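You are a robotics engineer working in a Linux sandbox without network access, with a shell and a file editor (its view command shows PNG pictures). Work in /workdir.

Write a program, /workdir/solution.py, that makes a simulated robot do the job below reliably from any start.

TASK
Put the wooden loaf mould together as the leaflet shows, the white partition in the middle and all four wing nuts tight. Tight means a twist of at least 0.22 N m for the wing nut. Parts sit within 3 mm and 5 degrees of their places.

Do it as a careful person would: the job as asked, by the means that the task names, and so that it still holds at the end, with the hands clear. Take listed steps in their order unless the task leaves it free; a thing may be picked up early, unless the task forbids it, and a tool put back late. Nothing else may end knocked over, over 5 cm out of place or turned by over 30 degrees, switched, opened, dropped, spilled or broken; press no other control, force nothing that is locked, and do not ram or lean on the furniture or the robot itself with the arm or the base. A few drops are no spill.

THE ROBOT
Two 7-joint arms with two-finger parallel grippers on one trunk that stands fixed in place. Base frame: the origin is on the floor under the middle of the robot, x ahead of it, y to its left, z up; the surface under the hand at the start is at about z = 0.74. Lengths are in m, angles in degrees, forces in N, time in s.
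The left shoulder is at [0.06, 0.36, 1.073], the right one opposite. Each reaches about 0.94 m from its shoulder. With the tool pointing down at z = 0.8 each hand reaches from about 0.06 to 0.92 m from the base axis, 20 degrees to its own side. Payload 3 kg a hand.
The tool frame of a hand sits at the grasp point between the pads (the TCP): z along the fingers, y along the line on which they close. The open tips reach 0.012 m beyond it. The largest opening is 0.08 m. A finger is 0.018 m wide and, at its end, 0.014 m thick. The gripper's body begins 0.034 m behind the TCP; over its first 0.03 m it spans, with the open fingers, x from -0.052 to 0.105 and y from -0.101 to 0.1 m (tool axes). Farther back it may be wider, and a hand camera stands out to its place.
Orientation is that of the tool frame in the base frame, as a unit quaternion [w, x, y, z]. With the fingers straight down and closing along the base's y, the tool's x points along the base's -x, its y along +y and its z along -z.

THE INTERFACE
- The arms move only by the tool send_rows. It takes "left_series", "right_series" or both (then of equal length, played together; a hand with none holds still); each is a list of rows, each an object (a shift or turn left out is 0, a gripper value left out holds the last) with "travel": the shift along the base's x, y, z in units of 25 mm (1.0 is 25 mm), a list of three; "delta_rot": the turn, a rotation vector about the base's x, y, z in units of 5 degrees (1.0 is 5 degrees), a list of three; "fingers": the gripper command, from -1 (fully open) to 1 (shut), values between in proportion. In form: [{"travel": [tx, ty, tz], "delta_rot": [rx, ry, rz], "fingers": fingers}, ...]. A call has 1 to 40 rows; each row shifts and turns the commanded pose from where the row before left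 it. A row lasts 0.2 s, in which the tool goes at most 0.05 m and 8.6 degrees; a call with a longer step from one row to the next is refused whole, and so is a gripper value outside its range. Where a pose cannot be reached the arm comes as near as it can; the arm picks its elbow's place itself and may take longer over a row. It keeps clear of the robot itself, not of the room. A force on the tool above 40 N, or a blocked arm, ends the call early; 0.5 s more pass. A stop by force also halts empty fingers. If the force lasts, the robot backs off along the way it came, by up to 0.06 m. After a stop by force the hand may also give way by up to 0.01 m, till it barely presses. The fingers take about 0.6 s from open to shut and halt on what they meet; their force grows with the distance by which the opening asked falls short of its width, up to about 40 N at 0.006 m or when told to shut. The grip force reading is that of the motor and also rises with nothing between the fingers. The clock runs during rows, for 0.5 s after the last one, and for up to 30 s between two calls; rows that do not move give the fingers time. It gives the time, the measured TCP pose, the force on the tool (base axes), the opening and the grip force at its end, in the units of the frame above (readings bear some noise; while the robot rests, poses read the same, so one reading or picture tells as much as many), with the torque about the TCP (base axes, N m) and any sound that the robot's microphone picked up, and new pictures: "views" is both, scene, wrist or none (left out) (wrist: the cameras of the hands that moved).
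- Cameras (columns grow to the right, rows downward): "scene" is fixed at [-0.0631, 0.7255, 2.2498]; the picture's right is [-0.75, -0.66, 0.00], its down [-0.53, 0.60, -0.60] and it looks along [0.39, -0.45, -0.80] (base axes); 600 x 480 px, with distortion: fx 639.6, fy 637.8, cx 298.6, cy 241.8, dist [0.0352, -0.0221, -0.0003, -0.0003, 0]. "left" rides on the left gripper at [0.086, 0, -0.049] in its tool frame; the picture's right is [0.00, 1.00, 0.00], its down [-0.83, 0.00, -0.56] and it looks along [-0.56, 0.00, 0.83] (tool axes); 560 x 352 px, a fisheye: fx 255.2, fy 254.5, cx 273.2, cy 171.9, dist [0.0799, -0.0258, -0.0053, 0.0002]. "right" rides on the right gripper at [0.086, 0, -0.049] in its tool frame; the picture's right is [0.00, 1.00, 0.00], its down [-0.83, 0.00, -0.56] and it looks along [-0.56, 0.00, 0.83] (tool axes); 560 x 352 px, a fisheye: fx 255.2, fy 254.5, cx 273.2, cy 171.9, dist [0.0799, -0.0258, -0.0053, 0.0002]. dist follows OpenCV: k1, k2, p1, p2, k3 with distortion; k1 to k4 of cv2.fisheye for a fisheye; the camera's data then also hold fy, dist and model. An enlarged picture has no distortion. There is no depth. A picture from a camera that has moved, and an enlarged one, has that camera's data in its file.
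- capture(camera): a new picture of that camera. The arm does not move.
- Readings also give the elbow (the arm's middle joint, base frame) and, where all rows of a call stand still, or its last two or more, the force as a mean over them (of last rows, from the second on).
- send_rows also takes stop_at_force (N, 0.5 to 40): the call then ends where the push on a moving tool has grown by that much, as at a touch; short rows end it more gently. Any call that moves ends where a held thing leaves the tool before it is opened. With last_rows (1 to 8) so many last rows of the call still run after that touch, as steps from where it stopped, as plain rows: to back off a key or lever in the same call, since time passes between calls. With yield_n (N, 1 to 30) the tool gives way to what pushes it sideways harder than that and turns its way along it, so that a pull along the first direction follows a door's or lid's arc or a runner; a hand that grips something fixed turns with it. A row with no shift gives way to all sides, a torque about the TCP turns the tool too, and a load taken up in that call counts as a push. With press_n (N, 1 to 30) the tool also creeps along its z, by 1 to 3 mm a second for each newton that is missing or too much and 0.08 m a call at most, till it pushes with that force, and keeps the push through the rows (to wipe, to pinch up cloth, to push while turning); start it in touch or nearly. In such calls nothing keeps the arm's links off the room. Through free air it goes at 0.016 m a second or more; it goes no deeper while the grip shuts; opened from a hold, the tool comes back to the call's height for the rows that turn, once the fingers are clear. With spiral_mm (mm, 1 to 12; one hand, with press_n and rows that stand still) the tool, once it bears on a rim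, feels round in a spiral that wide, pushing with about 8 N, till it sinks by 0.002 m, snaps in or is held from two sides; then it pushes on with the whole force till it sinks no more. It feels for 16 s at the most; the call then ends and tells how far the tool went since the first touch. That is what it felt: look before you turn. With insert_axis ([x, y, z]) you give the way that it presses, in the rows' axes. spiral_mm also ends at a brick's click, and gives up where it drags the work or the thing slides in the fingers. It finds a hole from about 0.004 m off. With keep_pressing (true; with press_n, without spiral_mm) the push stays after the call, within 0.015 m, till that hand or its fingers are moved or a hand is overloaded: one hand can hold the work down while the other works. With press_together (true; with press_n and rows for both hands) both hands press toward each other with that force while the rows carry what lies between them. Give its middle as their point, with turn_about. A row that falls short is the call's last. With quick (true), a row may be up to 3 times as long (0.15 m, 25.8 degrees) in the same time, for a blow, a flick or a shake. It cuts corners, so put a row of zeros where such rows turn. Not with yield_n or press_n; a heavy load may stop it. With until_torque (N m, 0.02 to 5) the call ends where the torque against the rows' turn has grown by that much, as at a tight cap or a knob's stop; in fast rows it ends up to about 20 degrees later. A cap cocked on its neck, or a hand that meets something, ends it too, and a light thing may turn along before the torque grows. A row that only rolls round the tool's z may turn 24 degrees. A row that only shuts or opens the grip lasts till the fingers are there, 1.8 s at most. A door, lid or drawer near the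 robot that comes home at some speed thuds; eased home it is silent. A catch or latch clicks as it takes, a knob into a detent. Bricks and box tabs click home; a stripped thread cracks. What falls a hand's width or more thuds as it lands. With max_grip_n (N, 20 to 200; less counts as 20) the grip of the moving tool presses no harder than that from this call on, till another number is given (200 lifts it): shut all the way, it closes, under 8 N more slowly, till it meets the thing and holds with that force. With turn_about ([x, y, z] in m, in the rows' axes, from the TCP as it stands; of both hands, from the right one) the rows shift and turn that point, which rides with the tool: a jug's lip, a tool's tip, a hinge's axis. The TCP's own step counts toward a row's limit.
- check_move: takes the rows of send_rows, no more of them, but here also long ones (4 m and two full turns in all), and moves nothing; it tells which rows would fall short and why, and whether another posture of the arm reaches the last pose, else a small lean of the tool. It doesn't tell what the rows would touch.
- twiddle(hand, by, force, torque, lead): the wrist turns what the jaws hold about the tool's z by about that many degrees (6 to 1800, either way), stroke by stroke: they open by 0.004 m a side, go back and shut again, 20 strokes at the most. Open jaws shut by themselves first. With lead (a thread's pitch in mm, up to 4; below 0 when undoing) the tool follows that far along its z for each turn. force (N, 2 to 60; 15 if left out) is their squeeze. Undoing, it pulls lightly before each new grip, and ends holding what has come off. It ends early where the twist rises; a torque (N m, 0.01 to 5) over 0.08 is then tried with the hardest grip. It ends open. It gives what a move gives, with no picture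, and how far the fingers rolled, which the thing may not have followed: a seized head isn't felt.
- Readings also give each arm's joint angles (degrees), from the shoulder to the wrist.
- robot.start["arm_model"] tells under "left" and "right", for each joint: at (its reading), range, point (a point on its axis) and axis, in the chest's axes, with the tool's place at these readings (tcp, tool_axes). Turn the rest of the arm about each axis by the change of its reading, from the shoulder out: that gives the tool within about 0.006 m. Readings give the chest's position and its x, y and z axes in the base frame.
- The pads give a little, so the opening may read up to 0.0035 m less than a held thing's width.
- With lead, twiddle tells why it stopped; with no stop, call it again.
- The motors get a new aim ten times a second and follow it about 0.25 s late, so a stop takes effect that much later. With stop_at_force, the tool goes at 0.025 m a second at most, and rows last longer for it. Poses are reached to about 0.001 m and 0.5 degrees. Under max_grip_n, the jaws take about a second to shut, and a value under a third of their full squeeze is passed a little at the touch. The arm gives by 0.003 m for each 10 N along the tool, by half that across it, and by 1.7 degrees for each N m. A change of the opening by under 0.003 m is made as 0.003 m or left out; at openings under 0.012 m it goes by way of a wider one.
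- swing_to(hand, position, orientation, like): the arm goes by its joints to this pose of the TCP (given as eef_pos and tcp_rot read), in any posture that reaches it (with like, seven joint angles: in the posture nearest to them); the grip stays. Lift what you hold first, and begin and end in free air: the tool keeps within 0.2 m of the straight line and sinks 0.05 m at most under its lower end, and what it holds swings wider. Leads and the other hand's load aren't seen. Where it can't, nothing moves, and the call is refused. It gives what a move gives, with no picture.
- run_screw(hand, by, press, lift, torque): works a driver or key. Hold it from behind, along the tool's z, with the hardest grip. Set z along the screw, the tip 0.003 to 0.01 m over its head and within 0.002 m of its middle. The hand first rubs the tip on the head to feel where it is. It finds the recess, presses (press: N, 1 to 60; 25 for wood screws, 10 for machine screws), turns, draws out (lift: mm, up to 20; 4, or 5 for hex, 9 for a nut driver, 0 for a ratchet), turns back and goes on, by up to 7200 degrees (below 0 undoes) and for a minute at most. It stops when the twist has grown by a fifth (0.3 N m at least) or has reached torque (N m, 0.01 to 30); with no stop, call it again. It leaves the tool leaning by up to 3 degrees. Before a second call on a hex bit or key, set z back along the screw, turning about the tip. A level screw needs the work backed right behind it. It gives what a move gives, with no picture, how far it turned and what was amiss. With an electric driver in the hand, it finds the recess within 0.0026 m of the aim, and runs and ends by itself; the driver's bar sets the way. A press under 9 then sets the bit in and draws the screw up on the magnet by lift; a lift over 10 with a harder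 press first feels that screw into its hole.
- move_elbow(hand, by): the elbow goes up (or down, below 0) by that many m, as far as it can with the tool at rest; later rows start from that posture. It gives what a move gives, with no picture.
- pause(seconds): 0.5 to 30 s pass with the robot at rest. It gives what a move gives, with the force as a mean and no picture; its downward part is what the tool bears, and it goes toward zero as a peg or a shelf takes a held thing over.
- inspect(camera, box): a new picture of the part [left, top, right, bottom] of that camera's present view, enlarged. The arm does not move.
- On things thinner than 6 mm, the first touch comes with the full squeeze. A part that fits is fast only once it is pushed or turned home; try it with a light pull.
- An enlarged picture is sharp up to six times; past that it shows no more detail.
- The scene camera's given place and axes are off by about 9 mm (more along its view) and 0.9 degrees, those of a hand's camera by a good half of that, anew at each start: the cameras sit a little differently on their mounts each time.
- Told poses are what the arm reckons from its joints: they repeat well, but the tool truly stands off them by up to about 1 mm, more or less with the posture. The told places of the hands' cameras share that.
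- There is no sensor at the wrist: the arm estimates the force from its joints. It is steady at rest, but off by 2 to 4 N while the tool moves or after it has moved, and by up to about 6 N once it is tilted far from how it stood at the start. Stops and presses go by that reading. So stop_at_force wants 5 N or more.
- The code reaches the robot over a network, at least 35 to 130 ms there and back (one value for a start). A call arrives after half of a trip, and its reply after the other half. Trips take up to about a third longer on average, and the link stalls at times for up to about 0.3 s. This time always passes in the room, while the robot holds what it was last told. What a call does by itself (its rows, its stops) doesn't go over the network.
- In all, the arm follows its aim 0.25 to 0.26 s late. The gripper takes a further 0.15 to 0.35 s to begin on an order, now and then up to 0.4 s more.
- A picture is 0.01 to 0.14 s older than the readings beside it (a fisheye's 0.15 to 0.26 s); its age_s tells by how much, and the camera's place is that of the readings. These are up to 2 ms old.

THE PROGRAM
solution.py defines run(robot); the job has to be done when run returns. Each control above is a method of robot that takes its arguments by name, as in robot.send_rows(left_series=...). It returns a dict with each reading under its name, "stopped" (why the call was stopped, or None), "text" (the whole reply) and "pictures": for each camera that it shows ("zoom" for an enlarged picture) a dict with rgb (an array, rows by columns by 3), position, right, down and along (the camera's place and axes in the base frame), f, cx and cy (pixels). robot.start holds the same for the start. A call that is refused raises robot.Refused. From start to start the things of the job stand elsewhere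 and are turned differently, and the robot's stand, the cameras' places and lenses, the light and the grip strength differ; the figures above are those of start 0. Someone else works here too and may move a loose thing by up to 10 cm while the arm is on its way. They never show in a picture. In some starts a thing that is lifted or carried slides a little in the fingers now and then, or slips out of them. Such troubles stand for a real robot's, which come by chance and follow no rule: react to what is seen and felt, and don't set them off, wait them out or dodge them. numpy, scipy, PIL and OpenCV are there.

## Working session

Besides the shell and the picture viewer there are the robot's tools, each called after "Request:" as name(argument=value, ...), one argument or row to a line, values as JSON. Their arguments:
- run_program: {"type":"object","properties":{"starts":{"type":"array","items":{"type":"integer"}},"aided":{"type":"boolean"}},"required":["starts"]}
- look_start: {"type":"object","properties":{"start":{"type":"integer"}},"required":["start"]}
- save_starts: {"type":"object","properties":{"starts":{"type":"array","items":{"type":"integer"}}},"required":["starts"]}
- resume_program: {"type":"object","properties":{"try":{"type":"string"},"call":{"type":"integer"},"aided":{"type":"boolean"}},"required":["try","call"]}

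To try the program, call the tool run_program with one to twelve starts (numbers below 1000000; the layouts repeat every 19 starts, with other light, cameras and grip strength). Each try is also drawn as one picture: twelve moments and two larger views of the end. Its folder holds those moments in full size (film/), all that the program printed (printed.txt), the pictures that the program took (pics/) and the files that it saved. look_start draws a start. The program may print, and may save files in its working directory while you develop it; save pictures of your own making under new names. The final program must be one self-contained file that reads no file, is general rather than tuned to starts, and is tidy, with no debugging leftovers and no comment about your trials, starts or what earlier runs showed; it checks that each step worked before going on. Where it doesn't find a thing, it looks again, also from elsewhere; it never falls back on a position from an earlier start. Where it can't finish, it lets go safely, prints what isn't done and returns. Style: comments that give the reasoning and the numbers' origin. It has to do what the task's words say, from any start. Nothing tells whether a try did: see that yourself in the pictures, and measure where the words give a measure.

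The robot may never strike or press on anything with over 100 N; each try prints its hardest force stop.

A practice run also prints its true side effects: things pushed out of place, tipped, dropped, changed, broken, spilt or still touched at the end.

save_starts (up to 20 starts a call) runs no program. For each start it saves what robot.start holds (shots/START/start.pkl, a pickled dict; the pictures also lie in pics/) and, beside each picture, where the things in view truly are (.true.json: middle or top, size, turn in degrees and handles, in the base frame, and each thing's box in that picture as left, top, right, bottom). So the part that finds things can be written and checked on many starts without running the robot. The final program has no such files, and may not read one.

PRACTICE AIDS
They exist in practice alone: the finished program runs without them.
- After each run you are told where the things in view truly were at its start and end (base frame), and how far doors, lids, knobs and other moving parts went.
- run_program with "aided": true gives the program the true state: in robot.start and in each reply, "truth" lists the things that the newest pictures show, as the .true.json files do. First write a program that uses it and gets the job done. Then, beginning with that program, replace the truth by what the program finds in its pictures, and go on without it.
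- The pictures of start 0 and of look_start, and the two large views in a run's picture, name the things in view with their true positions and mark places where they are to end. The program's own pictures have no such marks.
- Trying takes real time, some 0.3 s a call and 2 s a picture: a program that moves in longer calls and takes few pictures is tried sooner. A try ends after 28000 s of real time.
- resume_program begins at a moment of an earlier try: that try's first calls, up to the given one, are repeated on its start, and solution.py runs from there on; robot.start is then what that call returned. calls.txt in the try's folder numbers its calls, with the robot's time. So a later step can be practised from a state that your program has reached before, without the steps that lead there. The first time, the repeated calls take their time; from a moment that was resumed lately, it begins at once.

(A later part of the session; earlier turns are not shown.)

```bash
cd /workdir; wc -l src/*.py; cat src/00_head.py src/10_cam.py src/11_boxes.py src/12_fit.py src/13_parts.py
```

```text
   82 src/00_head.py
   93 src/10_cam.py
   46 src/11_boxes.py
  158 src/12_fit.py
  110 src/13_parts.py
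   83 src/15_cal.py
   68 src/16_nutfind.py
   58 src/17_find.py
   61 src/18_things.py
   58 src/20_kin.py
  181 src/30_arm.py
   92 src/40_bench.py
  192 src/50_wood.py
  286 src/60_nuts.py
 1568 total
import cv2
import numpy as np
from scipy.optimize import least_squares
from scipy.spatial.transform import Rotation as Rot

cv2.setNumThreads(1)
X, Y, Z = np.eye(3)
DOWN = np.diag([-1.0, 1.0, -1.0])       # fingers straight down, closing along the base's y
CAMERA = np.array([0.086, 0.0, -0.049])  # the hand camera's place in the tool frame
CAMERA_LEAN = 34.2                      # it looks this far off the tool's z, toward the fingers


class Trouble(Exception):
    """A step did not work."""


def turn(axis, degrees):
    return Rot.from_rotvec(np.radians(degrees) * unit(np.asarray(axis, float))).as_matrix()


def unit(v):
    return v / (np.linalg.norm(v, axis=-1, keepdims=True) + 1e-12)


def rotvec(R):
    """A rotation as a vector in degrees."""
    return np.degrees(Rot.from_matrix(R).as_rotvec())


def angle(a, b):
    return np.degrees(np.arccos(np.clip(unit(a) @ unit(b), -1, 1)))


def heading(v):
    return np.degrees(np.arctan2(v[1], v[0]))


class Pose:
    """A frame: its origin p and its axes, the columns of R."""
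    def __init__(self, p=(0, 0, 0), R=np.eye(3)):
        self.p, self.R = np.array(p, float), np.array(R, float)

    def __matmul__(self, other):
        return Pose(self.p + self.R @ other.p, self.R @ other.R)

    def __call__(self, points):
        return np.asarray(points) @ self.R.T + self.p

    def inv(self):
        return Pose(-self.R.T @ self.p, self.R.T)

    def moved(self, shift):
        return Pose(self.p + shift, self.R)

    def turned(self, axis, degrees):
        return Pose(self.p, turn(axis, degrees) @ self.R)

    def toward(self, other, share):
        step = Rot.from_rotvec(np.radians(rotvec(other.R @ self.R.T)) * share).as_matrix()
        return Pose(self.p + share * (other.p - self.p), step @ self.R)

    def gap(self, other):
        """Distance (m) and angle (degrees) to another pose."""
        return np.linalg.norm(other.p - self.p), np.linalg.norm(rotvec(other.R @ self.R.T))


def flat(x, y, z, yaw):
    return Pose([x, y, z], turn(Z, yaw))


def facing(point, eye):
    """A frame at the point with its z toward the eye."""
    z = unit(eye - point)
    x = unit(np.cross(Y if abs(z[1]) < 0.9 else X, z))
    return Pose(point, np.array([x, np.cross(z, x), z]).T)


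def hand_axes(yaw, lean=0.0):
    """Fingers down, turned by yaw, then leaning so that the camera looks more steeply down."""
    return turn(Z, yaw) @ turn(Y, lean) @ DOWN


MOUNT = turn(Y, -CAMERA_LEAN) @ np.array([Y, -X, Z]).T  # the camera's axes in the tool frame


class View:
    """One picture with its camera's pose, corrected by the mount's measured error."""
    def __init__(self, pic, fix=np.zeros(6), tcp=None, opening=None):
        self.pic, self.opening, self.tool = pic, opening, None
        self.rgb = np.ascontiguousarray(pic['rgb'])
        self.h, self.w = self.rgb.shape[:2]
        self.f = np.array([pic['f'], pic.get('fy', pic['f'])], float)
        self.c = np.array([pic['cx'], pic['cy']]) - 0.5  # told from the picture's corner, not its first pixel
        self.model = pic.get('model')
        self.k = np.array(pic.get('dist', np.zeros(5)), float)
        u, _, vt = np.linalg.svd(np.array([pic['right'], pic['down'], pic['along']], float).T)
        self.told = np.array(pic['position'], float), u @ vt
        if tcp is not None:
            # The told place and the told TCP differ by up to 1 mm; moves go by the TCP, so it rules.
            self.tool = Pose(tcp, u @ vt @ MOUNT.T)
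            self.told = self.tool(CAMERA), u @ vt
        self.blurred = {}
        self.correct(fix)

    def correct(self, fix):
        p, R = self.told
        self.p, self.R = p + R @ fix[:3], R @ Rot.from_rotvec(fix[3:]).as_matrix()
        return self

    def pixel(self, v):
        """Pixels of points given in the camera's own axes."""
        x, y, z = v[..., 0], v[..., 1], v[..., 2]
        k = self.k
        if self.model == 'fisheye':
            r = np.hypot(x, y) + 1e-12
            t = np.arctan2(r, z)
            t2 = np.minimum(t, 1.3) ** 2
            s = t * (1 + t2 * (k[0] + t2 * (k[1] + t2 * (k[2] + t2 * k[3])))) / r
        else:
            s = 1 / np.maximum(z, 1e-4)
            if self.model == 'radial':
                r2 = np.minimum((x * x + y * y) * s * s, 1.0)
                s = s * (1 + r2 * (k[0] + r2 * k[1]))
        return np.stack([x * s * self.f[0] + self.c[0], y * s * self.f[1] + self.c[1]], -1)

    def project(self, X):
        return self.pixel((np.asarray(X) - self.p) @ self.R)

    def bearing(self, uv):
        """Unit rays of pixels in the camera's own axes."""
        m = (np.asarray(uv, float) - self.c) / self.f
        r = np.linalg.norm(m, axis=-1, keepdims=True) + 1e-12
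        k = self.k
        if self.model == 'fisheye':
            t = r.copy()
            for _ in range(8):
                t2 = np.minimum(t, 1.3) ** 2
                t = r / (1 + t2 * (k[0] + t2 * (k[1] + t2 * (k[2] + t2 * k[3]))))
        else:
            t = r.copy()
            if self.model == 'radial':
                for _ in range(5):
                    t = r / (1 + t * t * (k[0] + t * t * k[1]))
            t = np.arctan(t)
        return np.concatenate([m / r * np.sin(t), np.cos(t)], -1)

    def ray(self, uv):
        return self.bearing(uv) @ self.R.T

    def on_plane(self, uv, z):
        d = self.ray(uv)
        return self.p + d * ((z - self.p[2]) / d[..., 2:])

    def inside(self, points):
        """Which points lie in the picture, within the lens circle and short of the hand's body."""
        v = (points - self.p) @ self.R
        uv = self.pixel(v)
        ok = (uv > 3).all(-1) & (uv < [self.w - 4, self.h - 4]).all(-1)
        return ok & (unit(v)[..., 2] > 0.47) & (v[..., 1] < 0.72 * v[..., 2])

    def tones(self, blur):
        """Log colours, in which an edge is as strong in shade as in light; blur in px."""
        blur = 0.8 * 2 ** int(np.clip(np.round(np.log2(blur / 0.8)), 0, 3))
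        if blur not in self.blurred:
            self.blurred[blur] = cv2.GaussianBlur(np.log(self.rgb + np.float32(20)), (0, 0), blur)
        return self.blurred[blur], blur


def sample(image, uv):
    """An image's values at these pixels, of any array shape."""
    grid = uv.reshape(-1, uv.shape[-2], 2).astype(np.float32)
    values = cv2.remap(image, grid, None, cv2.INTER_LINEAR, borderMode=cv2.BORDER_REPLICATE)
    return values.reshape(uv.shape[:-1] + image.shape[2:])


class Boxes:
    """A body as boxes, each given by its low and high corner, to keep things clear of each other."""
    def __init__(self, *corners):
        corners = np.reshape(np.array(corners, float), (-1, 2, 3))
        self.middle, self.half = corners.mean(1), np.abs(corners[:, 1] - corners[:, 0]) / 2
        self.axes = np.tile(np.eye(3), (len(corners), 1, 1))  # as rows

    def at(self, pose):
        moved = Boxes()
        moved.middle, moved.half, moved.axes = pose(self.middle), self.half, self.axes @ pose.R.T
        return moved

    def __add__(self, other):
        both = Boxes()
        both.middle, both.half, both.axes = (np.concatenate([getattr(self, name), getattr(other, name)])
                                             for name in ('middle', 'half', 'axes'))
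        return both

    def gap(self, other, far=0.03):
        """The least gap to another body, up to far and below 0 if they overlap: by separating axes."""
        spans = [np.einsum('nij,ni->nj', np.abs(body.axes), body.half) for body in (self, other)]
        apart = other.middle - self.middle[:, None]
        i, j = np.nonzero((np.abs(apart) - spans[0][:, None] - spans[1]).max(2) < far)
        a, b = self.axes[i], other.axes[j]
        ways = np.concatenate([a, b, unit(np.cross(a[:, :, None], b[:, None]).reshape(-1, 9, 3) + 1e-9)], 1)
        reach = sum(np.abs(ways @ axes.transpose(0, 2, 1)) @ half[..., None]
                    for axes, half in ((a, self.half[i]), (b, other.half[j])))
        return float((np.abs(ways @ apart[i, j][..., None]) - reach).max(1).min(initial=far))


def rod(a, b, radius):
    """A box round the line from a to b."""
    return Boxes([(-radius,) * 3, (radius, radius, np.linalg.norm(b - a) + radius)]).at(facing(a, b))


def finger_corners(opening):
    """Both fingers in the tool frame: the pad, the slanting shank, the root."""
    return [np.sort([[-x, s * (opening / 2 + y0), z0], [x, s * (opening / 2 + y1), z1]], 0) for s in (-1, 1)
            for x, y0, y1, z0, z1 in ((0.009, 0, 0.014, -0.007, 0.0124), (0.009, 0.007, 0.02, -0.016, -0.007),
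                                      (0.011, 0.011, 0.027, -0.04, -0.016))]


# The gripper's body, rounded toward the fingers, the wrist's last link and the camera.
HAND = (Boxes([(-0.04, -0.101, -0.045), (0.04, 0.101, -0.034)], [(-0.052, -0.101, -0.13), (0.052, 0.101, -0.045)],
              [(-0.05, -0.05, -0.3), (0.05, 0.05, -0.13)])
        + Boxes([(-0.03, -0.011, -0.06), (0.03, 0.03, 0.002)]).at(Pose(CAMERA, MOUNT)))
class Shape:
    """A thing as the edges that it shows and the convex solids that hide them."""
    def __init__(self, spacing, *corners):
        self.spacing, self.cones, self.solids = spacing, [], []
        self.body = Boxes(*corners)
        self.marks = np.zeros((0, 4, 3))  # point, tangent and the normals of the two faces that meet

    def edge(self, a, b, face, other=None, spacing=None):
        a, b = np.array(a, float), np.array(b, float)
        n = max(1, int(round(np.linalg.norm(b - a) / (spacing or self.spacing))))
        rest = [unit(b - a), face, face if other is None else other]
        self.marks = np.r_[self.marks, [[a + (b - a) * (i + 0.5) / n, *rest] for i in range(n)]]

    def ring(self, centre, radius, face, rim=False, n=16):
        """A level circle: a hole's mouth, or with rim a round body's edge."""
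        for a in np.arange(n) * 2 * np.pi / n:
            out = np.array([np.cos(a), np.sin(a), 0])
            self.marks = np.r_[self.marks, [[centre + radius * out, np.cross(Z, out), face, out if rim else face]]]

    def solid(self, normals, points):
        normals = unit(np.array(normals, float))
        self.solids.append((normals, (normals * points).sum(1)))

    def block(self, low, high):
        self.solid([X, Y, Z, -X, -Y, -Z], np.array([high] * 3 + [low] * 3, float))

    def box(self, low, high, skip=()):
        """A box with its twelve edges, less those between the pairs of faces in skip."""
        ends = np.array([low, high], float)
        for i, j, k in ((0, 1, 2), (1, 2, 0), (2, 0, 1)):
            for u in (0, 1):
                for v in (0, 1):
                    if {'-+'[u] + 'xyz'[j], '-+'[v] + 'xyz'[k]} not in skip:
                        line = ends.copy()
                        line[:, j], line[:, k] = ends[u, j], ends[v, k]
                        self.edge(*line, np.eye(3)[j] * (2 * u - 1), np.eye(3)[k] * (2 * v - 1))
        self.block(low, high)

    def hides(self, points, eye, margin):
        """Which points the solids, grown by margin, hide from the eye (all in the shape's frame)."""
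        hidden = np.zeros(len(points), bool)
        for normals, offsets in self.solids:
            out, rate = points @ normals.T - offsets - margin, (eye - points) @ normals.T
            at = -out / np.where(np.abs(rate) < 1e-9, 1e-9, rate)
            enter = np.where(rate <= -1e-9, at, 0).max(1, initial=0)
            hidden |= enter < np.where(rate > -1e-9, at, 1).min(1, initial=1)
        return hidden

    def seen_from(self, eye):
        """Points and tangents of the edges that show from there, outlines of round parts included."""
        points, tangents, face, other = self.marks.transpose(1, 0, 2)
        sight = unit(eye - points)
        keep = ((face * sight).sum(1) > 0.03) | ((other * sight).sum(1) > 0.03)
        points, tangents = [points[keep]], [tangents[keep]]
        for foot, r0, height, r1, n in self.cones:
            d = eye - foot
            cosine = (r0 + (r1 - r0) * d[2] / height) / (np.hypot(d[0], d[1]) + 1e-9)
            if abs(cosine) < 0.95:
                for side in (-1, 1):
                    a = np.arctan2(d[1], d[0]) + side * np.arccos(cosine)
                    out = np.array([np.cos(a), np.sin(a), 0])
                    run = (r1 - r0) * out + height * Z
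                    points.append(foot + r0 * out + np.outer((np.arange(n) + 0.5) / n, run))
                    tangents.append(np.tile(unit(run), (n, 1)))
        points, tangents = np.concatenate(points), np.concatenate(tangents)
        keep = ~self.hides(points, eye, -0.0002) & (np.abs((tangents * unit(eye - points)).sum(1)) < 0.96)
        return points[keep], tangents[keep]


def finger_shape(opening):
    shape = Shape(0.002)
    for low, high in finger_corners(opening):
        shape.block(low, high)
    return shape


def in_the_open(view, points, others=(), fingers=True):
    """Which points the view shows, past the fingers and the other (shape, pose) pairs."""
    ok = view.inside(points)
    screens = list(others) + ([(finger_shape(view.opening), view.tool)] if fingers and view.tool else [])
    for shape, pose in screens:
        back = pose.inv()
        ok &= ~shape.hides(back(points), back(view.p), 0.0006)
    return ok


def find_edges(view, points, tangents, reach):
    """Look across each expected edge, reach (m) either way, for a step in colour.

    Gives the found pixel, the edge's normal there, metres per pixel and the step's strength (0 to 1).
    """
    uv = view.project(points)
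    along = unit(view.project(points + 1e-4 * tangents) - uv)
    across = along[:, ::-1] * [1, -1]
    scale = np.linalg.norm(points - view.p, axis=1) / view.f[0]
    step = np.maximum(reach / scale / 8, 0.3)
    tones, blur = view.tones(np.median(step) * 0.9)
    offsets = np.arange(-10, 11)[:, None, None] * step[:, None, None, None] * across[:, None, None]
    spread = np.array([-1.5, 0, 1.5])[:, None] * blur * along[:, None, None]
    profile = sample(tones, uv[:, None, None] + offsets + spread).mean(2)
    rise = np.linalg.norm(profile[:, 2:] - profile[:, :-2], axis=2) / (2 * step[:, None]) * blur
    low, mid, high = rise[:, :-2], rise[:, 1:-1], rise[:, 2:]
    strength = mid ** 2 / (mid ** 2 + 0.04 ** 2) * ((mid >= low) & (mid > high))  # grain gives about 0.01
    k = (strength * mid ** 0.25 * np.exp(-(np.arange(-8, 9) / 8) ** 2)).argmax(1)
    low, mid, high, strength = (a[np.arange(len(k)), k] for a in (low, mid, high, strength))
    peak = (k - 8 + np.clip((low - high) / (2 * (low - 2 * mid + high) - 1e-9), -0.5, 0.5)) * step
    return uv + peak[:, None] * across, across, scale, strength


def edge_sightings(shape, pose, views, reach, others=(), fingers=True):
    sightings = []
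    for view in views:
        points, tangents = shape.seen_from(pose.inv()(view.p))
        keep = in_the_open(view, pose(points), others, fingers)
        if keep.sum() > 3:
            found = find_edges(view, pose(points[keep]), tangents[keep] @ pose.R.T, reach)
            sightings.append((view, points[keep], *found))
    return sightings


def edge_misses(sightings, pose):
    """How far (m) each expected edge lies off the found one."""
    return np.concatenate([((view.project(pose(points)) - uv) * across).sum(1) * scale
                           for view, points, uv, across, scale, _ in sightings])


def nudged(pose, change):
    return Pose(pose.p + change[:3], cv2.Rodrigues(np.array(change[3:], float))[0] @ pose.R)


def fit(shape, pose, views, reaches, slack, others=(), axes=np.eye(3)):
    """Draw the shape's edges onto those in the views, looking less far each round.

    slack: how far the pose may well be off, in m along and degrees about the axes.
    Gives the pose, the share of its edges that were found in place, and their number.
    """
    axes = np.kron(np.eye(2), axes)
    stiff = axes @ np.diag(np.r_[slack[:3], np.radians(slack[3:])] ** -2.0) @ axes.T
    prior = pose
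    for reach in reaches:
        sightings = edge_sightings(shape, pose, views, reach, others)
        if not sightings:
            return pose, 0.0, 0
        scale, strength = (np.concatenate([s[i] for s in sightings]) for i in (4, 5))
        noise = np.maximum(0.3 * reach, 0.6 * scale)
        miss = edge_misses(sightings, pose)
        J = np.array([edge_misses(sightings, nudged(pose, e * 1e-5)) - miss for e in np.eye(6)]).T / 1e-5
        off = np.r_[pose.p - prior.p, np.radians(rotvec(pose.R @ prior.R.T))]
        change = np.zeros(6)
        for _ in range(4):
            # Neighbouring points on an edge share their errors, so each counts as a third.
            weight = strength / (1 + ((miss + J @ change) / noise) ** 2) ** 2 / noise ** 2 / 3
            change = -np.linalg.solve(J.T @ (J * weight[:, None]) + stiff, J.T @ (weight * miss) + stiff @ off)
        pose = nudged(pose, change)
    agree = strength * np.exp(-((miss + J @ change) / (1.5 * noise)) ** 2)
    return pose, float(agree.mean()), len(agree)




# The parts, as measured in enlarged pictures (m). Each frame lies in the middle of the part's foot.
TABLE, BOARD, BASE_TOP, STUD_TOP = 0.74, 0.746, 0.757, 0.832
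HEIGHT, SIDE_HALF, WALL_HALF = 0.066, np.array([0.135, 0.012]), np.array([0.045, 0.005])
BASE_HALF, BOARD_HALF = np.array([0.145, 0.07]), np.array([0.155, 0.11])
STUD_X, STUD_Y, GROOVE_X = 0.118, 0.052, 0.096
STUDS = np.array([[x * STUD_X, y * STUD_Y, STUD_TOP - TABLE] for y in (-1, 1) for x in (-1, 1)])


def base_shape(board=True, foot=BASE_TOP):
    """The base's board and its studs, from the height foot on."""
    plank = [*-BASE_HALF, 0], [*BASE_HALF, BASE_TOP - TABLE]
    shape = Shape(0.008, plank, *[(top * [1, 1, 0] - 0.003 * (X + Y), top + 0.003 * (X + Y)) for top in STUDS])
    if board:
        shape.box(*plank)
    for x, y, z in STUDS:
        length = STUD_TOP - foot - 0.002
        shape.cones.append((np.array([x, y, foot - TABLE + 0.001]), 0.003, length, 0.003, 4 + int(length / 0.012)))
        shape.ring([x, y, z], 0.0021, Z, n=8)
    return shape


def stud_shape():
    """What shows of a stud above a side; its frame lies in the stud's top."""
    shape = Shape(0.001)
    shape.cones.append((-0.0085 * Z, 0.003, 0.0072, 0.003, 8))
    shape.ring(0 * Z, 0.0021, Z, n=12)
    return shape


def side_shape():
    """A side; its grooves are in its +y face."""
    shape = Shape(0.008, [(*-SIDE_HALF, 0), (*SIDE_HALF, HEIGHT)])
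    (x, y), top, half, floor = SIDE_HALF, HEIGHT, 0.0055, SIDE_HALF[1] - 0.006
    shape.edge([-x, -y, top], [x, -y, top], Z, -Y)
    shape.block([-x, -y, 0], [x, floor, top])
    ends = [-x] + [g + s * half for g in (-GROOVE_X, 0, GROOVE_X) for s in (-1, 1)] + [x]
    for a, b in zip(ends[::2], ends[1::2]):
        shape.edge([a, y, top], [b, y, top], Z, Y)
        shape.block([a, 0, 0], [b, y, top])
    for a, b in zip(ends[1::2], ends[2::2]):
        shape.edge([a, floor, top], [b, floor, top], Z, Y, 0.004)
        for at, face in ((a, X), (b, -X)):
            shape.edge([at, floor, top], [at, y, top], Z, face, 0.003)
            shape.edge([at, y, 0.014], [at, y, top], Y, face, 0.016)
    for s in (-1, 1):
        shape.edge([s * x, -y, top], [s * x, y, top], Z, s * X, 0.004)
        shape.ring([s * STUD_X, 0, top - 0.0001], 0.0038, Z, n=12)
        for t in (-1, 1):
            shape.edge([s * x, t * y, 0], [s * x, t * y, top], s * X, t * Y)
    return shape


def wall_shape():
    """An end wall or the partition, with its length along x."""
    shape = Shape(0.005, [(*-WALL_HALF, 0), (*WALL_HALF, HEIGHT)])
    shape.box([*-WALL_HALF, 0], [*WALL_HALF, HEIGHT], [{'-z', s} for s in ('-x', '+x', '-y', '+y')])
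    return shape


def board_shape(slots, pegs, plank=True):
    """A parts board: four cleats round each slot for a wall, and pegs for nuts; both given by their y."""
    top = BOARD - TABLE
    cleats = [np.sort([[x - 0.009, y + s * 0.0055, top], [x + 0.009, y + s * 0.0125, top + 0.012]], 0)
              for y in slots for x in (0.012, 0.068) for s in (-1, 1)]
    pins = [((-0.108, y - 0.003, top), (-0.102, y + 0.003, top + 0.009)) for y in pegs]
    shape = Shape(0.008 if plank else 0.005, [(*-BOARD_HALF, 0), (*BOARD_HALF, top)], *cleats, *pins)
    for corners in cleats:
        shape.box(*corners, [{'-z', s} for s in ('-x', '+x', '-y', '+y')])
    for y in pegs:
        shape.cones.append((np.array([-0.105, y, top]), 0.0025, 0.008, 0.0025, 3))
    if plank:
        shape.box([*-BOARD_HALF, 0], [*BOARD_HALF, top], [{'-z', s} for s in ('-x', '+x', '-y', '+y')])
    return shape


WING = np.array([[6.9, 2.8], [10.9, 4.4], [17.2, 11.2], [17.6, 16.4], [14.5, 19.2], [9.7, 17.5], [5.8, 11.6]]) / 1000
BOSS = (0.0075, 0.0112, 0.006)  # radius at the foot, height, radius at the top
NUT_MIDDLE = 0.010 * Z


def nut_shape(wing=WING, boss=BOSS, half=0.0017):
    """A wing nut: z from its seat to its wings, x along them. The wings' outline is radius, height."""
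    shape = Shape(0.0016, [(-0.007, -0.007, 0), (0.007, 0.007, 0.0112)], [(-0.0176, -0.0017, 0.009), (0.0176, 0.0017, 0.019)],
                  [(-0.012, -0.0017, 0.004), (0.012, 0.0017, 0.009)])
    r0, height, r1 = boss
    shape.ring(0 * Z, r0, -Z, rim=True, n=24)
    shape.ring(0 * Z, 0.0043, -Z, n=12)
    shape.ring(height * Z, r1, Z, rim=True, n=20)
    shape.ring(height * Z, 0.0033, Z, n=8)
    shape.cones.append((0 * Z, r0, height, r1, 7))
    round_ = [turn(Z, a) for a in range(0, 360, 30)]
    shape.solid([Z, -Z] + [R @ [height, 0, r0 - r1] for R in round_],
                [height * Z, 0 * Z] + [R @ [0.97 * r0, 0, 0] for R in round_])
    for s in (-1, 1):
        corners = np.array([[s * r, 0, z] for r, z in wing])
        rims = unit(np.cross(np.diff(corners, axis=0), -s * Y))
        for face in (Y, -Y):
            for a, b, rim in zip(corners, np.roll(corners, -1, 0), [*rims, face]):
                shape.edge(a + half * face, b + half * face, face, rim)
        shape.solid([*rims, Y, -Y, -s * X], [*corners[:-1], half * Y, -half * Y, s * 0.005 * X])
    return shape


BASE, STUD, SIDE, WALL, NUT = base_shape(), stud_shape(), side_shape(), wall_shape(), nut_shape()
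LUMP = Shape(1, [(-0.017, -0.017, 0), (0.017, 0.017, 0.02)])  # a nut not yet looked at closely
BOARDS = [board_shape([0.03], [0.065, -0.005]), board_shape([-0.005, -0.075], [0.005, -0.065])]
```

```bash
cd /workdir; cat src/20_kin.py src/30_arm.py
```

```text
class Chain:
    """An arm's kinematics from robot.start['arm_model'], in the base frame."""
    REST = np.radians([0, -10, 0, 130, 0, 58, 0])  # elbow up, as the arms start

    def __init__(self, model, chest):
        self.at = np.radians(model['at'])
        self.low, self.high = np.radians(np.array(model['range']) + [7, -7]).T  # short of the stops
        self.point = np.array(model['point']) + chest
        self.axis = unit(np.array(model['axis']))
        self.K = np.array([np.cross(np.eye(3), a) for a in self.axis])
        self.KK = self.K @ self.K
        u, _, vt = np.linalg.svd(np.array(model['tool_axes']).T)
        self.tool = Pose(np.array(model['tcp']) + chest, u @ vt)

    def fk(self, q):
        """The tool's pose, and each joint's point and axis."""
        d = (q - self.at)[:, None, None]
        turns = np.eye(3) + np.sin(d) * self.K + (1 - np.cos(d)) * self.KK
        R, t = np.eye(3), np.zeros(3)
        points, axes = np.empty((7, 3)), np.empty((7, 3))
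        for i in range(7):
            points[i], axes[i] = R @ self.point[i] + t, R @ self.axis[i]
            R = R @ turns[i]
            t = points[i] - R @ self.point[i]
        return Pose(t, R) @ self.tool, points, axes

    def ik(self, q, goal, rest=None, steps=40):
        """Joints near q for this pose, with the elbow drawn toward rest if given; or None."""
        q = np.array(q, float)
        for i in range(steps):
            tool, points, axes = self.fk(q)
            e = np.concatenate([goal.p - tool.p, 0.3 * cv2.Rodrigues(goal.R @ tool.R.T)[0].ravel()])
            J = np.concatenate([np.cross(axes, tool.p - points).T, 0.3 * axes.T])
            inv = J.T @ np.linalg.inv(J @ J.T + 2e-4 * np.eye(6))
            dq = inv @ e
            if rest is not None and i < steps - 15:
                pull = 0.3 * (rest - q) * [1, 1, 1, 1, 1, 1, 0]
                dq += pull - inv @ (J @ pull)
            elif np.abs(e).max() < 2e-4:
                return q
            q = np.clip(q + dq / max(1, np.abs(dq).max() / 0.4), self.low, self.high)
        return None

    def strain(self, q):
        """How awkward a posture is: far from rest, near a stop, or nearly stretched."""
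        near = np.maximum(0.25 - np.minimum(q - self.low, self.high - q), 0)
        return np.linalg.norm((q - self.REST)[:6]) + 4 * near.sum()

    def postures(self, goal):
        """Elbow-up postures that reach the pose, the easiest first."""
        found = []
        for roll in (-45, -150, 60):
            q = self.ik(np.r_[self.REST[:6], np.radians(roll)], goal, self.REST)
            if q is not None and all(np.abs(q - other).max() > 0.5 for other in found):
                found.append(q)
        return sorted(found, key=self.strain)


class Arm:
    """One arm with its gripper and camera."""
    def __init__(self, bench, name):
        self.bench, self.robot, self.name = bench, bench.robot, name
        start = self.robot.start
        self.chain = Chain(start['arm_model'][name], np.array(start['chest position']))
        self.sign = 1 if name == 'left' else -1
        self.fix = np.zeros(6)  # the camera mount's error
        self.load, self.hold = None, None  # what it carries, and that thing's pose in the tool frame
        self.aim, self.parked = self.pose, False

    def read(self, what):
        return np.array(self.bench.state[f'{self.name}_{what}'], float)

    @property
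    def pose(self):
        w, x, y, z = self.read('tcp_rot')
        return Pose(self.read('eef_pos'), Rot.from_quat([x, y, z, w]).as_matrix())

    @property
    def q(self):
        return np.radians(self.read('joint angles'))

    @property
    def opening(self):
        return float(self.read('opening'))

    def stretch(self, point):
        """How far out from the shoulder a point lies; with the tool straight down 0.805 m is the limit."""
        return np.linalg.norm((point - self.chain.point[0])[:2])

    def call(self, control, **arguments):
        """Work a control of the robot; gives why it was cut short, or None."""
        self.bench.state = getattr(self.robot, control)(**arguments)
        return self.bench.state['stopped']

    def send(self, rows, **options):
        for i in range(0, len(rows), 40):
            stopped = self.call('send_rows', **{self.name + '_series': rows[i:i + 40]}, **options)
            for one in rows[i:i + 40]:
                self.aim = nudged(self.aim, np.r_[np.multiply(one['travel'], 0.025), np.radians(one['delta_rot']) * 5])
            # The tool lands up to 0.7 mm off the commanded pose, so the reading corrects our account of it only in part.
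            way, swing = self.aim.gap(self.pose)
            self.aim = self.pose if stopped or way > 0.003 or swing > 1.5 else self.aim.toward(self.pose, 0.25)
            if stopped:
                return stopped
        return None

    def line(self, *goals, step=0.03, spin=8.0, still=1, **options):
        """Straight moves through these poses, at most step (m) and spin (degrees) a row."""
        rows, here = [], self.aim
        for goal in goals:
            way, swing = here.gap(goal)
            n = int(max(1, np.ceil(way / step - 1e-6), np.ceil(swing / spin - 1e-6)))
            rows += [row((goal.p - here.p) / n, rotvec(goal.R @ here.R.T) / n)] * n
            here = goal
        return self.send(rows + [row()] * still, **options)

    def shift(self, by, **options):
        return self.line(self.aim.moved(by), **options)

    def roll_rows(self, degrees):
        """Rows that roll about the tool's own z, which may go 24 degrees a row."""
        n = int(np.ceil(abs(degrees) / 23))
        return [row(spin=self.aim.R[:, 2] * degrees / n)] * n

    def fingers(self, opening, **options):
        return self.send([row(opening=opening)], **options)

    def swing(self, goal, q):
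        x, y, z, w = Rot.from_matrix(goal.R).as_quat().tolist()
        if self.call('swing_to', hand=self.name, position=goal.p.tolist(), orientation=[w, x, y, z],
                     like=np.degrees(q).tolist()):
            self.aim = self.pose
            raise Trouble('the arm was stopped on its way')
        self.aim = goal

    def body(self, pose, opening, hold=None, q=None):
        """The hand at this pose, with its load if hold tells how it is held, and the forearm if q is given."""
        body = (HAND + Boxes(*finger_corners(opening))).at(pose)
        if hold:
            body = body + hold[0].body.at(pose @ hold[1])
        if q is not None:
            joints = self.chain.fk(q)[1]
            body = body + rod(joints[3], joints[5], 0.06) + rod(joints[5], joints[6], 0.05)
        return body

    def route(self, goal, q):
        """Poses that lead to the goal clear of everything: up, across and down, as low as may be."""
        start, room = self.aim, self.bench.room(self.load)
        hold = self.load and (self.load.shape, self.hold)

        def gap(pose, joints=None):
            return self.body(pose, self.opening, hold, joints).gap(room)

        needs = [min(0.018, gap(end) - 0.001) for end in (start, goal)]
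        ways = [(height, pull) for height in (0, 0.87, 0.92, 0.97, 1.03, 1.1) for pull in (0, 0.06, 0.14)]
        for height, pull in sorted(ways, key=lambda way: way[0] + 1.5 * way[1]):
            a, b = (end.moved([-min(pull, max(end.p[0] - 0.45, 0)), 0, max(height - end.p[2], 0)])
                    for end in (start, goal))
            qa, qb = self.chain.ik(self.q, a), self.chain.ik(q, b)
            if qa is None or qb is None:
                continue
            n = int(max(2, a.gap(b)[0] / 0.035, np.abs(qb - qa).max() / 0.125)) + 1
            # The tool goes straight, but turns as the joints would, so that none of them meets a stop.
            across = []
            for t in np.linspace(0, 1, n + 1):
                joints = qa + t * (qb - qa)
                across.append(Pose(a.p + t * (b.p - a.p), self.chain.fk(joints)[0].R))
                joints = self.chain.ik(joints, across[-1])
                if joints is None or gap(across[-1], joints) < min(0.018, np.interp(t, [0, 0.2, 0.8, 1], [
                        needs[0], 0.018, 0.018, needs[1]])):
                    break
            else:
                if all(gap(end.toward(top, t)) >= need for end, top, need in zip((start, goal), (a, b), needs)
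                       for t in (0.2, 0.4, 0.6, 0.8)):
                    return [a, a] + across[1:-1] + [b, b, goal]  # it rests a row at each corner
        raise Trouble('there is no clear way for the hand')

    def travel(self, goal, q=None):
        """Go through free air to a pose well clear of things."""
        self.bench.make_way(self)
        if q is None:
            postures = self.chain.postures(goal)
            if not postures:
                raise Trouble('a pose is out of reach')
            q = min(postures, key=lambda p: self.chain.strain(p) + 0.1 * abs(p[6] - self.q[6]))
        stopped = self.line(*self.route(goal, q), step=0.045, spin=8.5, still=2)
        log('   travel', 't', self.bench.state['t'], goal.p, 'off', self.pose.gap(goal)[0] * 1000, self.pose.gap(goal)[1], 'elbow %.2f q7 %.0f' % (np.linalg.norm(self.read('elbow') - self.chain.fk(q)[1][3]), np.degrees(self.q - q)[6]), stopped or '')
        if stopped:
            raise Trouble('the hand was stopped on its way: ' + stopped)
        elbow = np.linalg.norm(self.read('elbow') - self.chain.fk(q)[1][3])
        if elbow > 0.15 or self.pose.gap(goal)[0] > 0.004 or self.pose.gap(goal)[1] > 2:
            self.swing(goal, q)  # the arm has picked another elbow than the one planned for

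    def view(self, pic):
        return View(pic, self.fix, self.pose.p, self.opening)

    def rest(self):
        """Let the arm come to rest and the pictures, up to 0.26 s old, catch up with it."""
        self.call('pause', seconds=0.5)

    def look(self):
        self.rest()
        return self.view(self.robot.capture(camera=self.name)['pictures'][self.name])

    def eye(self, pose=None):
        """What the camera would cover from this pose of the tool, without taking a picture."""
        pose = pose or self.pose
        right, down, along = (pose.R @ MOUNT).T
        pic = dict(self.robot.start['pictures'][self.name], right=right, down=down, along=along)
        return View(pic, self.fix, pose.p, self.opening)

    def zoom(self, points, least=58):
        """An enlarged picture round these points; least (px) keeps within the sharp six times."""
        eye = self.eye()
        uv = eye.project(np.reshape(points, (-1, 3)))
        half = min(max(np.ptp(uv, axis=0).max() / 2, least / 2), eye.h / 2 - 1)
        mid = np.clip((uv.min(0) + uv.max(0)) / 2, half, np.array([eye.w, eye.h]) - half)
        box = [int(v) for v in (*(mid - half), *(mid + half))]
        return self.view(self.robot.inspect(camera=self.name, box=box)['pictures']['zoom'])


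def row(shift=(0, 0, 0), spin=(0, 0, 0), opening=None):
    """One row of send_rows from a shift (m), a turn (degrees) and an opening (m)."""
    made = {'travel': [float(v) / 0.025 for v in shift], 'delta_rot': [float(v) / 5 for v in spin]}
    if opening is not None:
        made['fingers'] = float(np.clip(1 - opening / 0.04, -1, 1))
    return made


def camera_at(place, yaw, lean):
    """The tool pose that puts the hand camera at this place."""
    axes = hand_axes(yaw, lean)
    return Pose(np.array(place) - axes @ CAMERA, axes)


def cube(middle, half):
    return middle + half * np.array([[i, j, k] for i in (-1, 1) for j in (-1, 1) for k in (-1, 1)])
```

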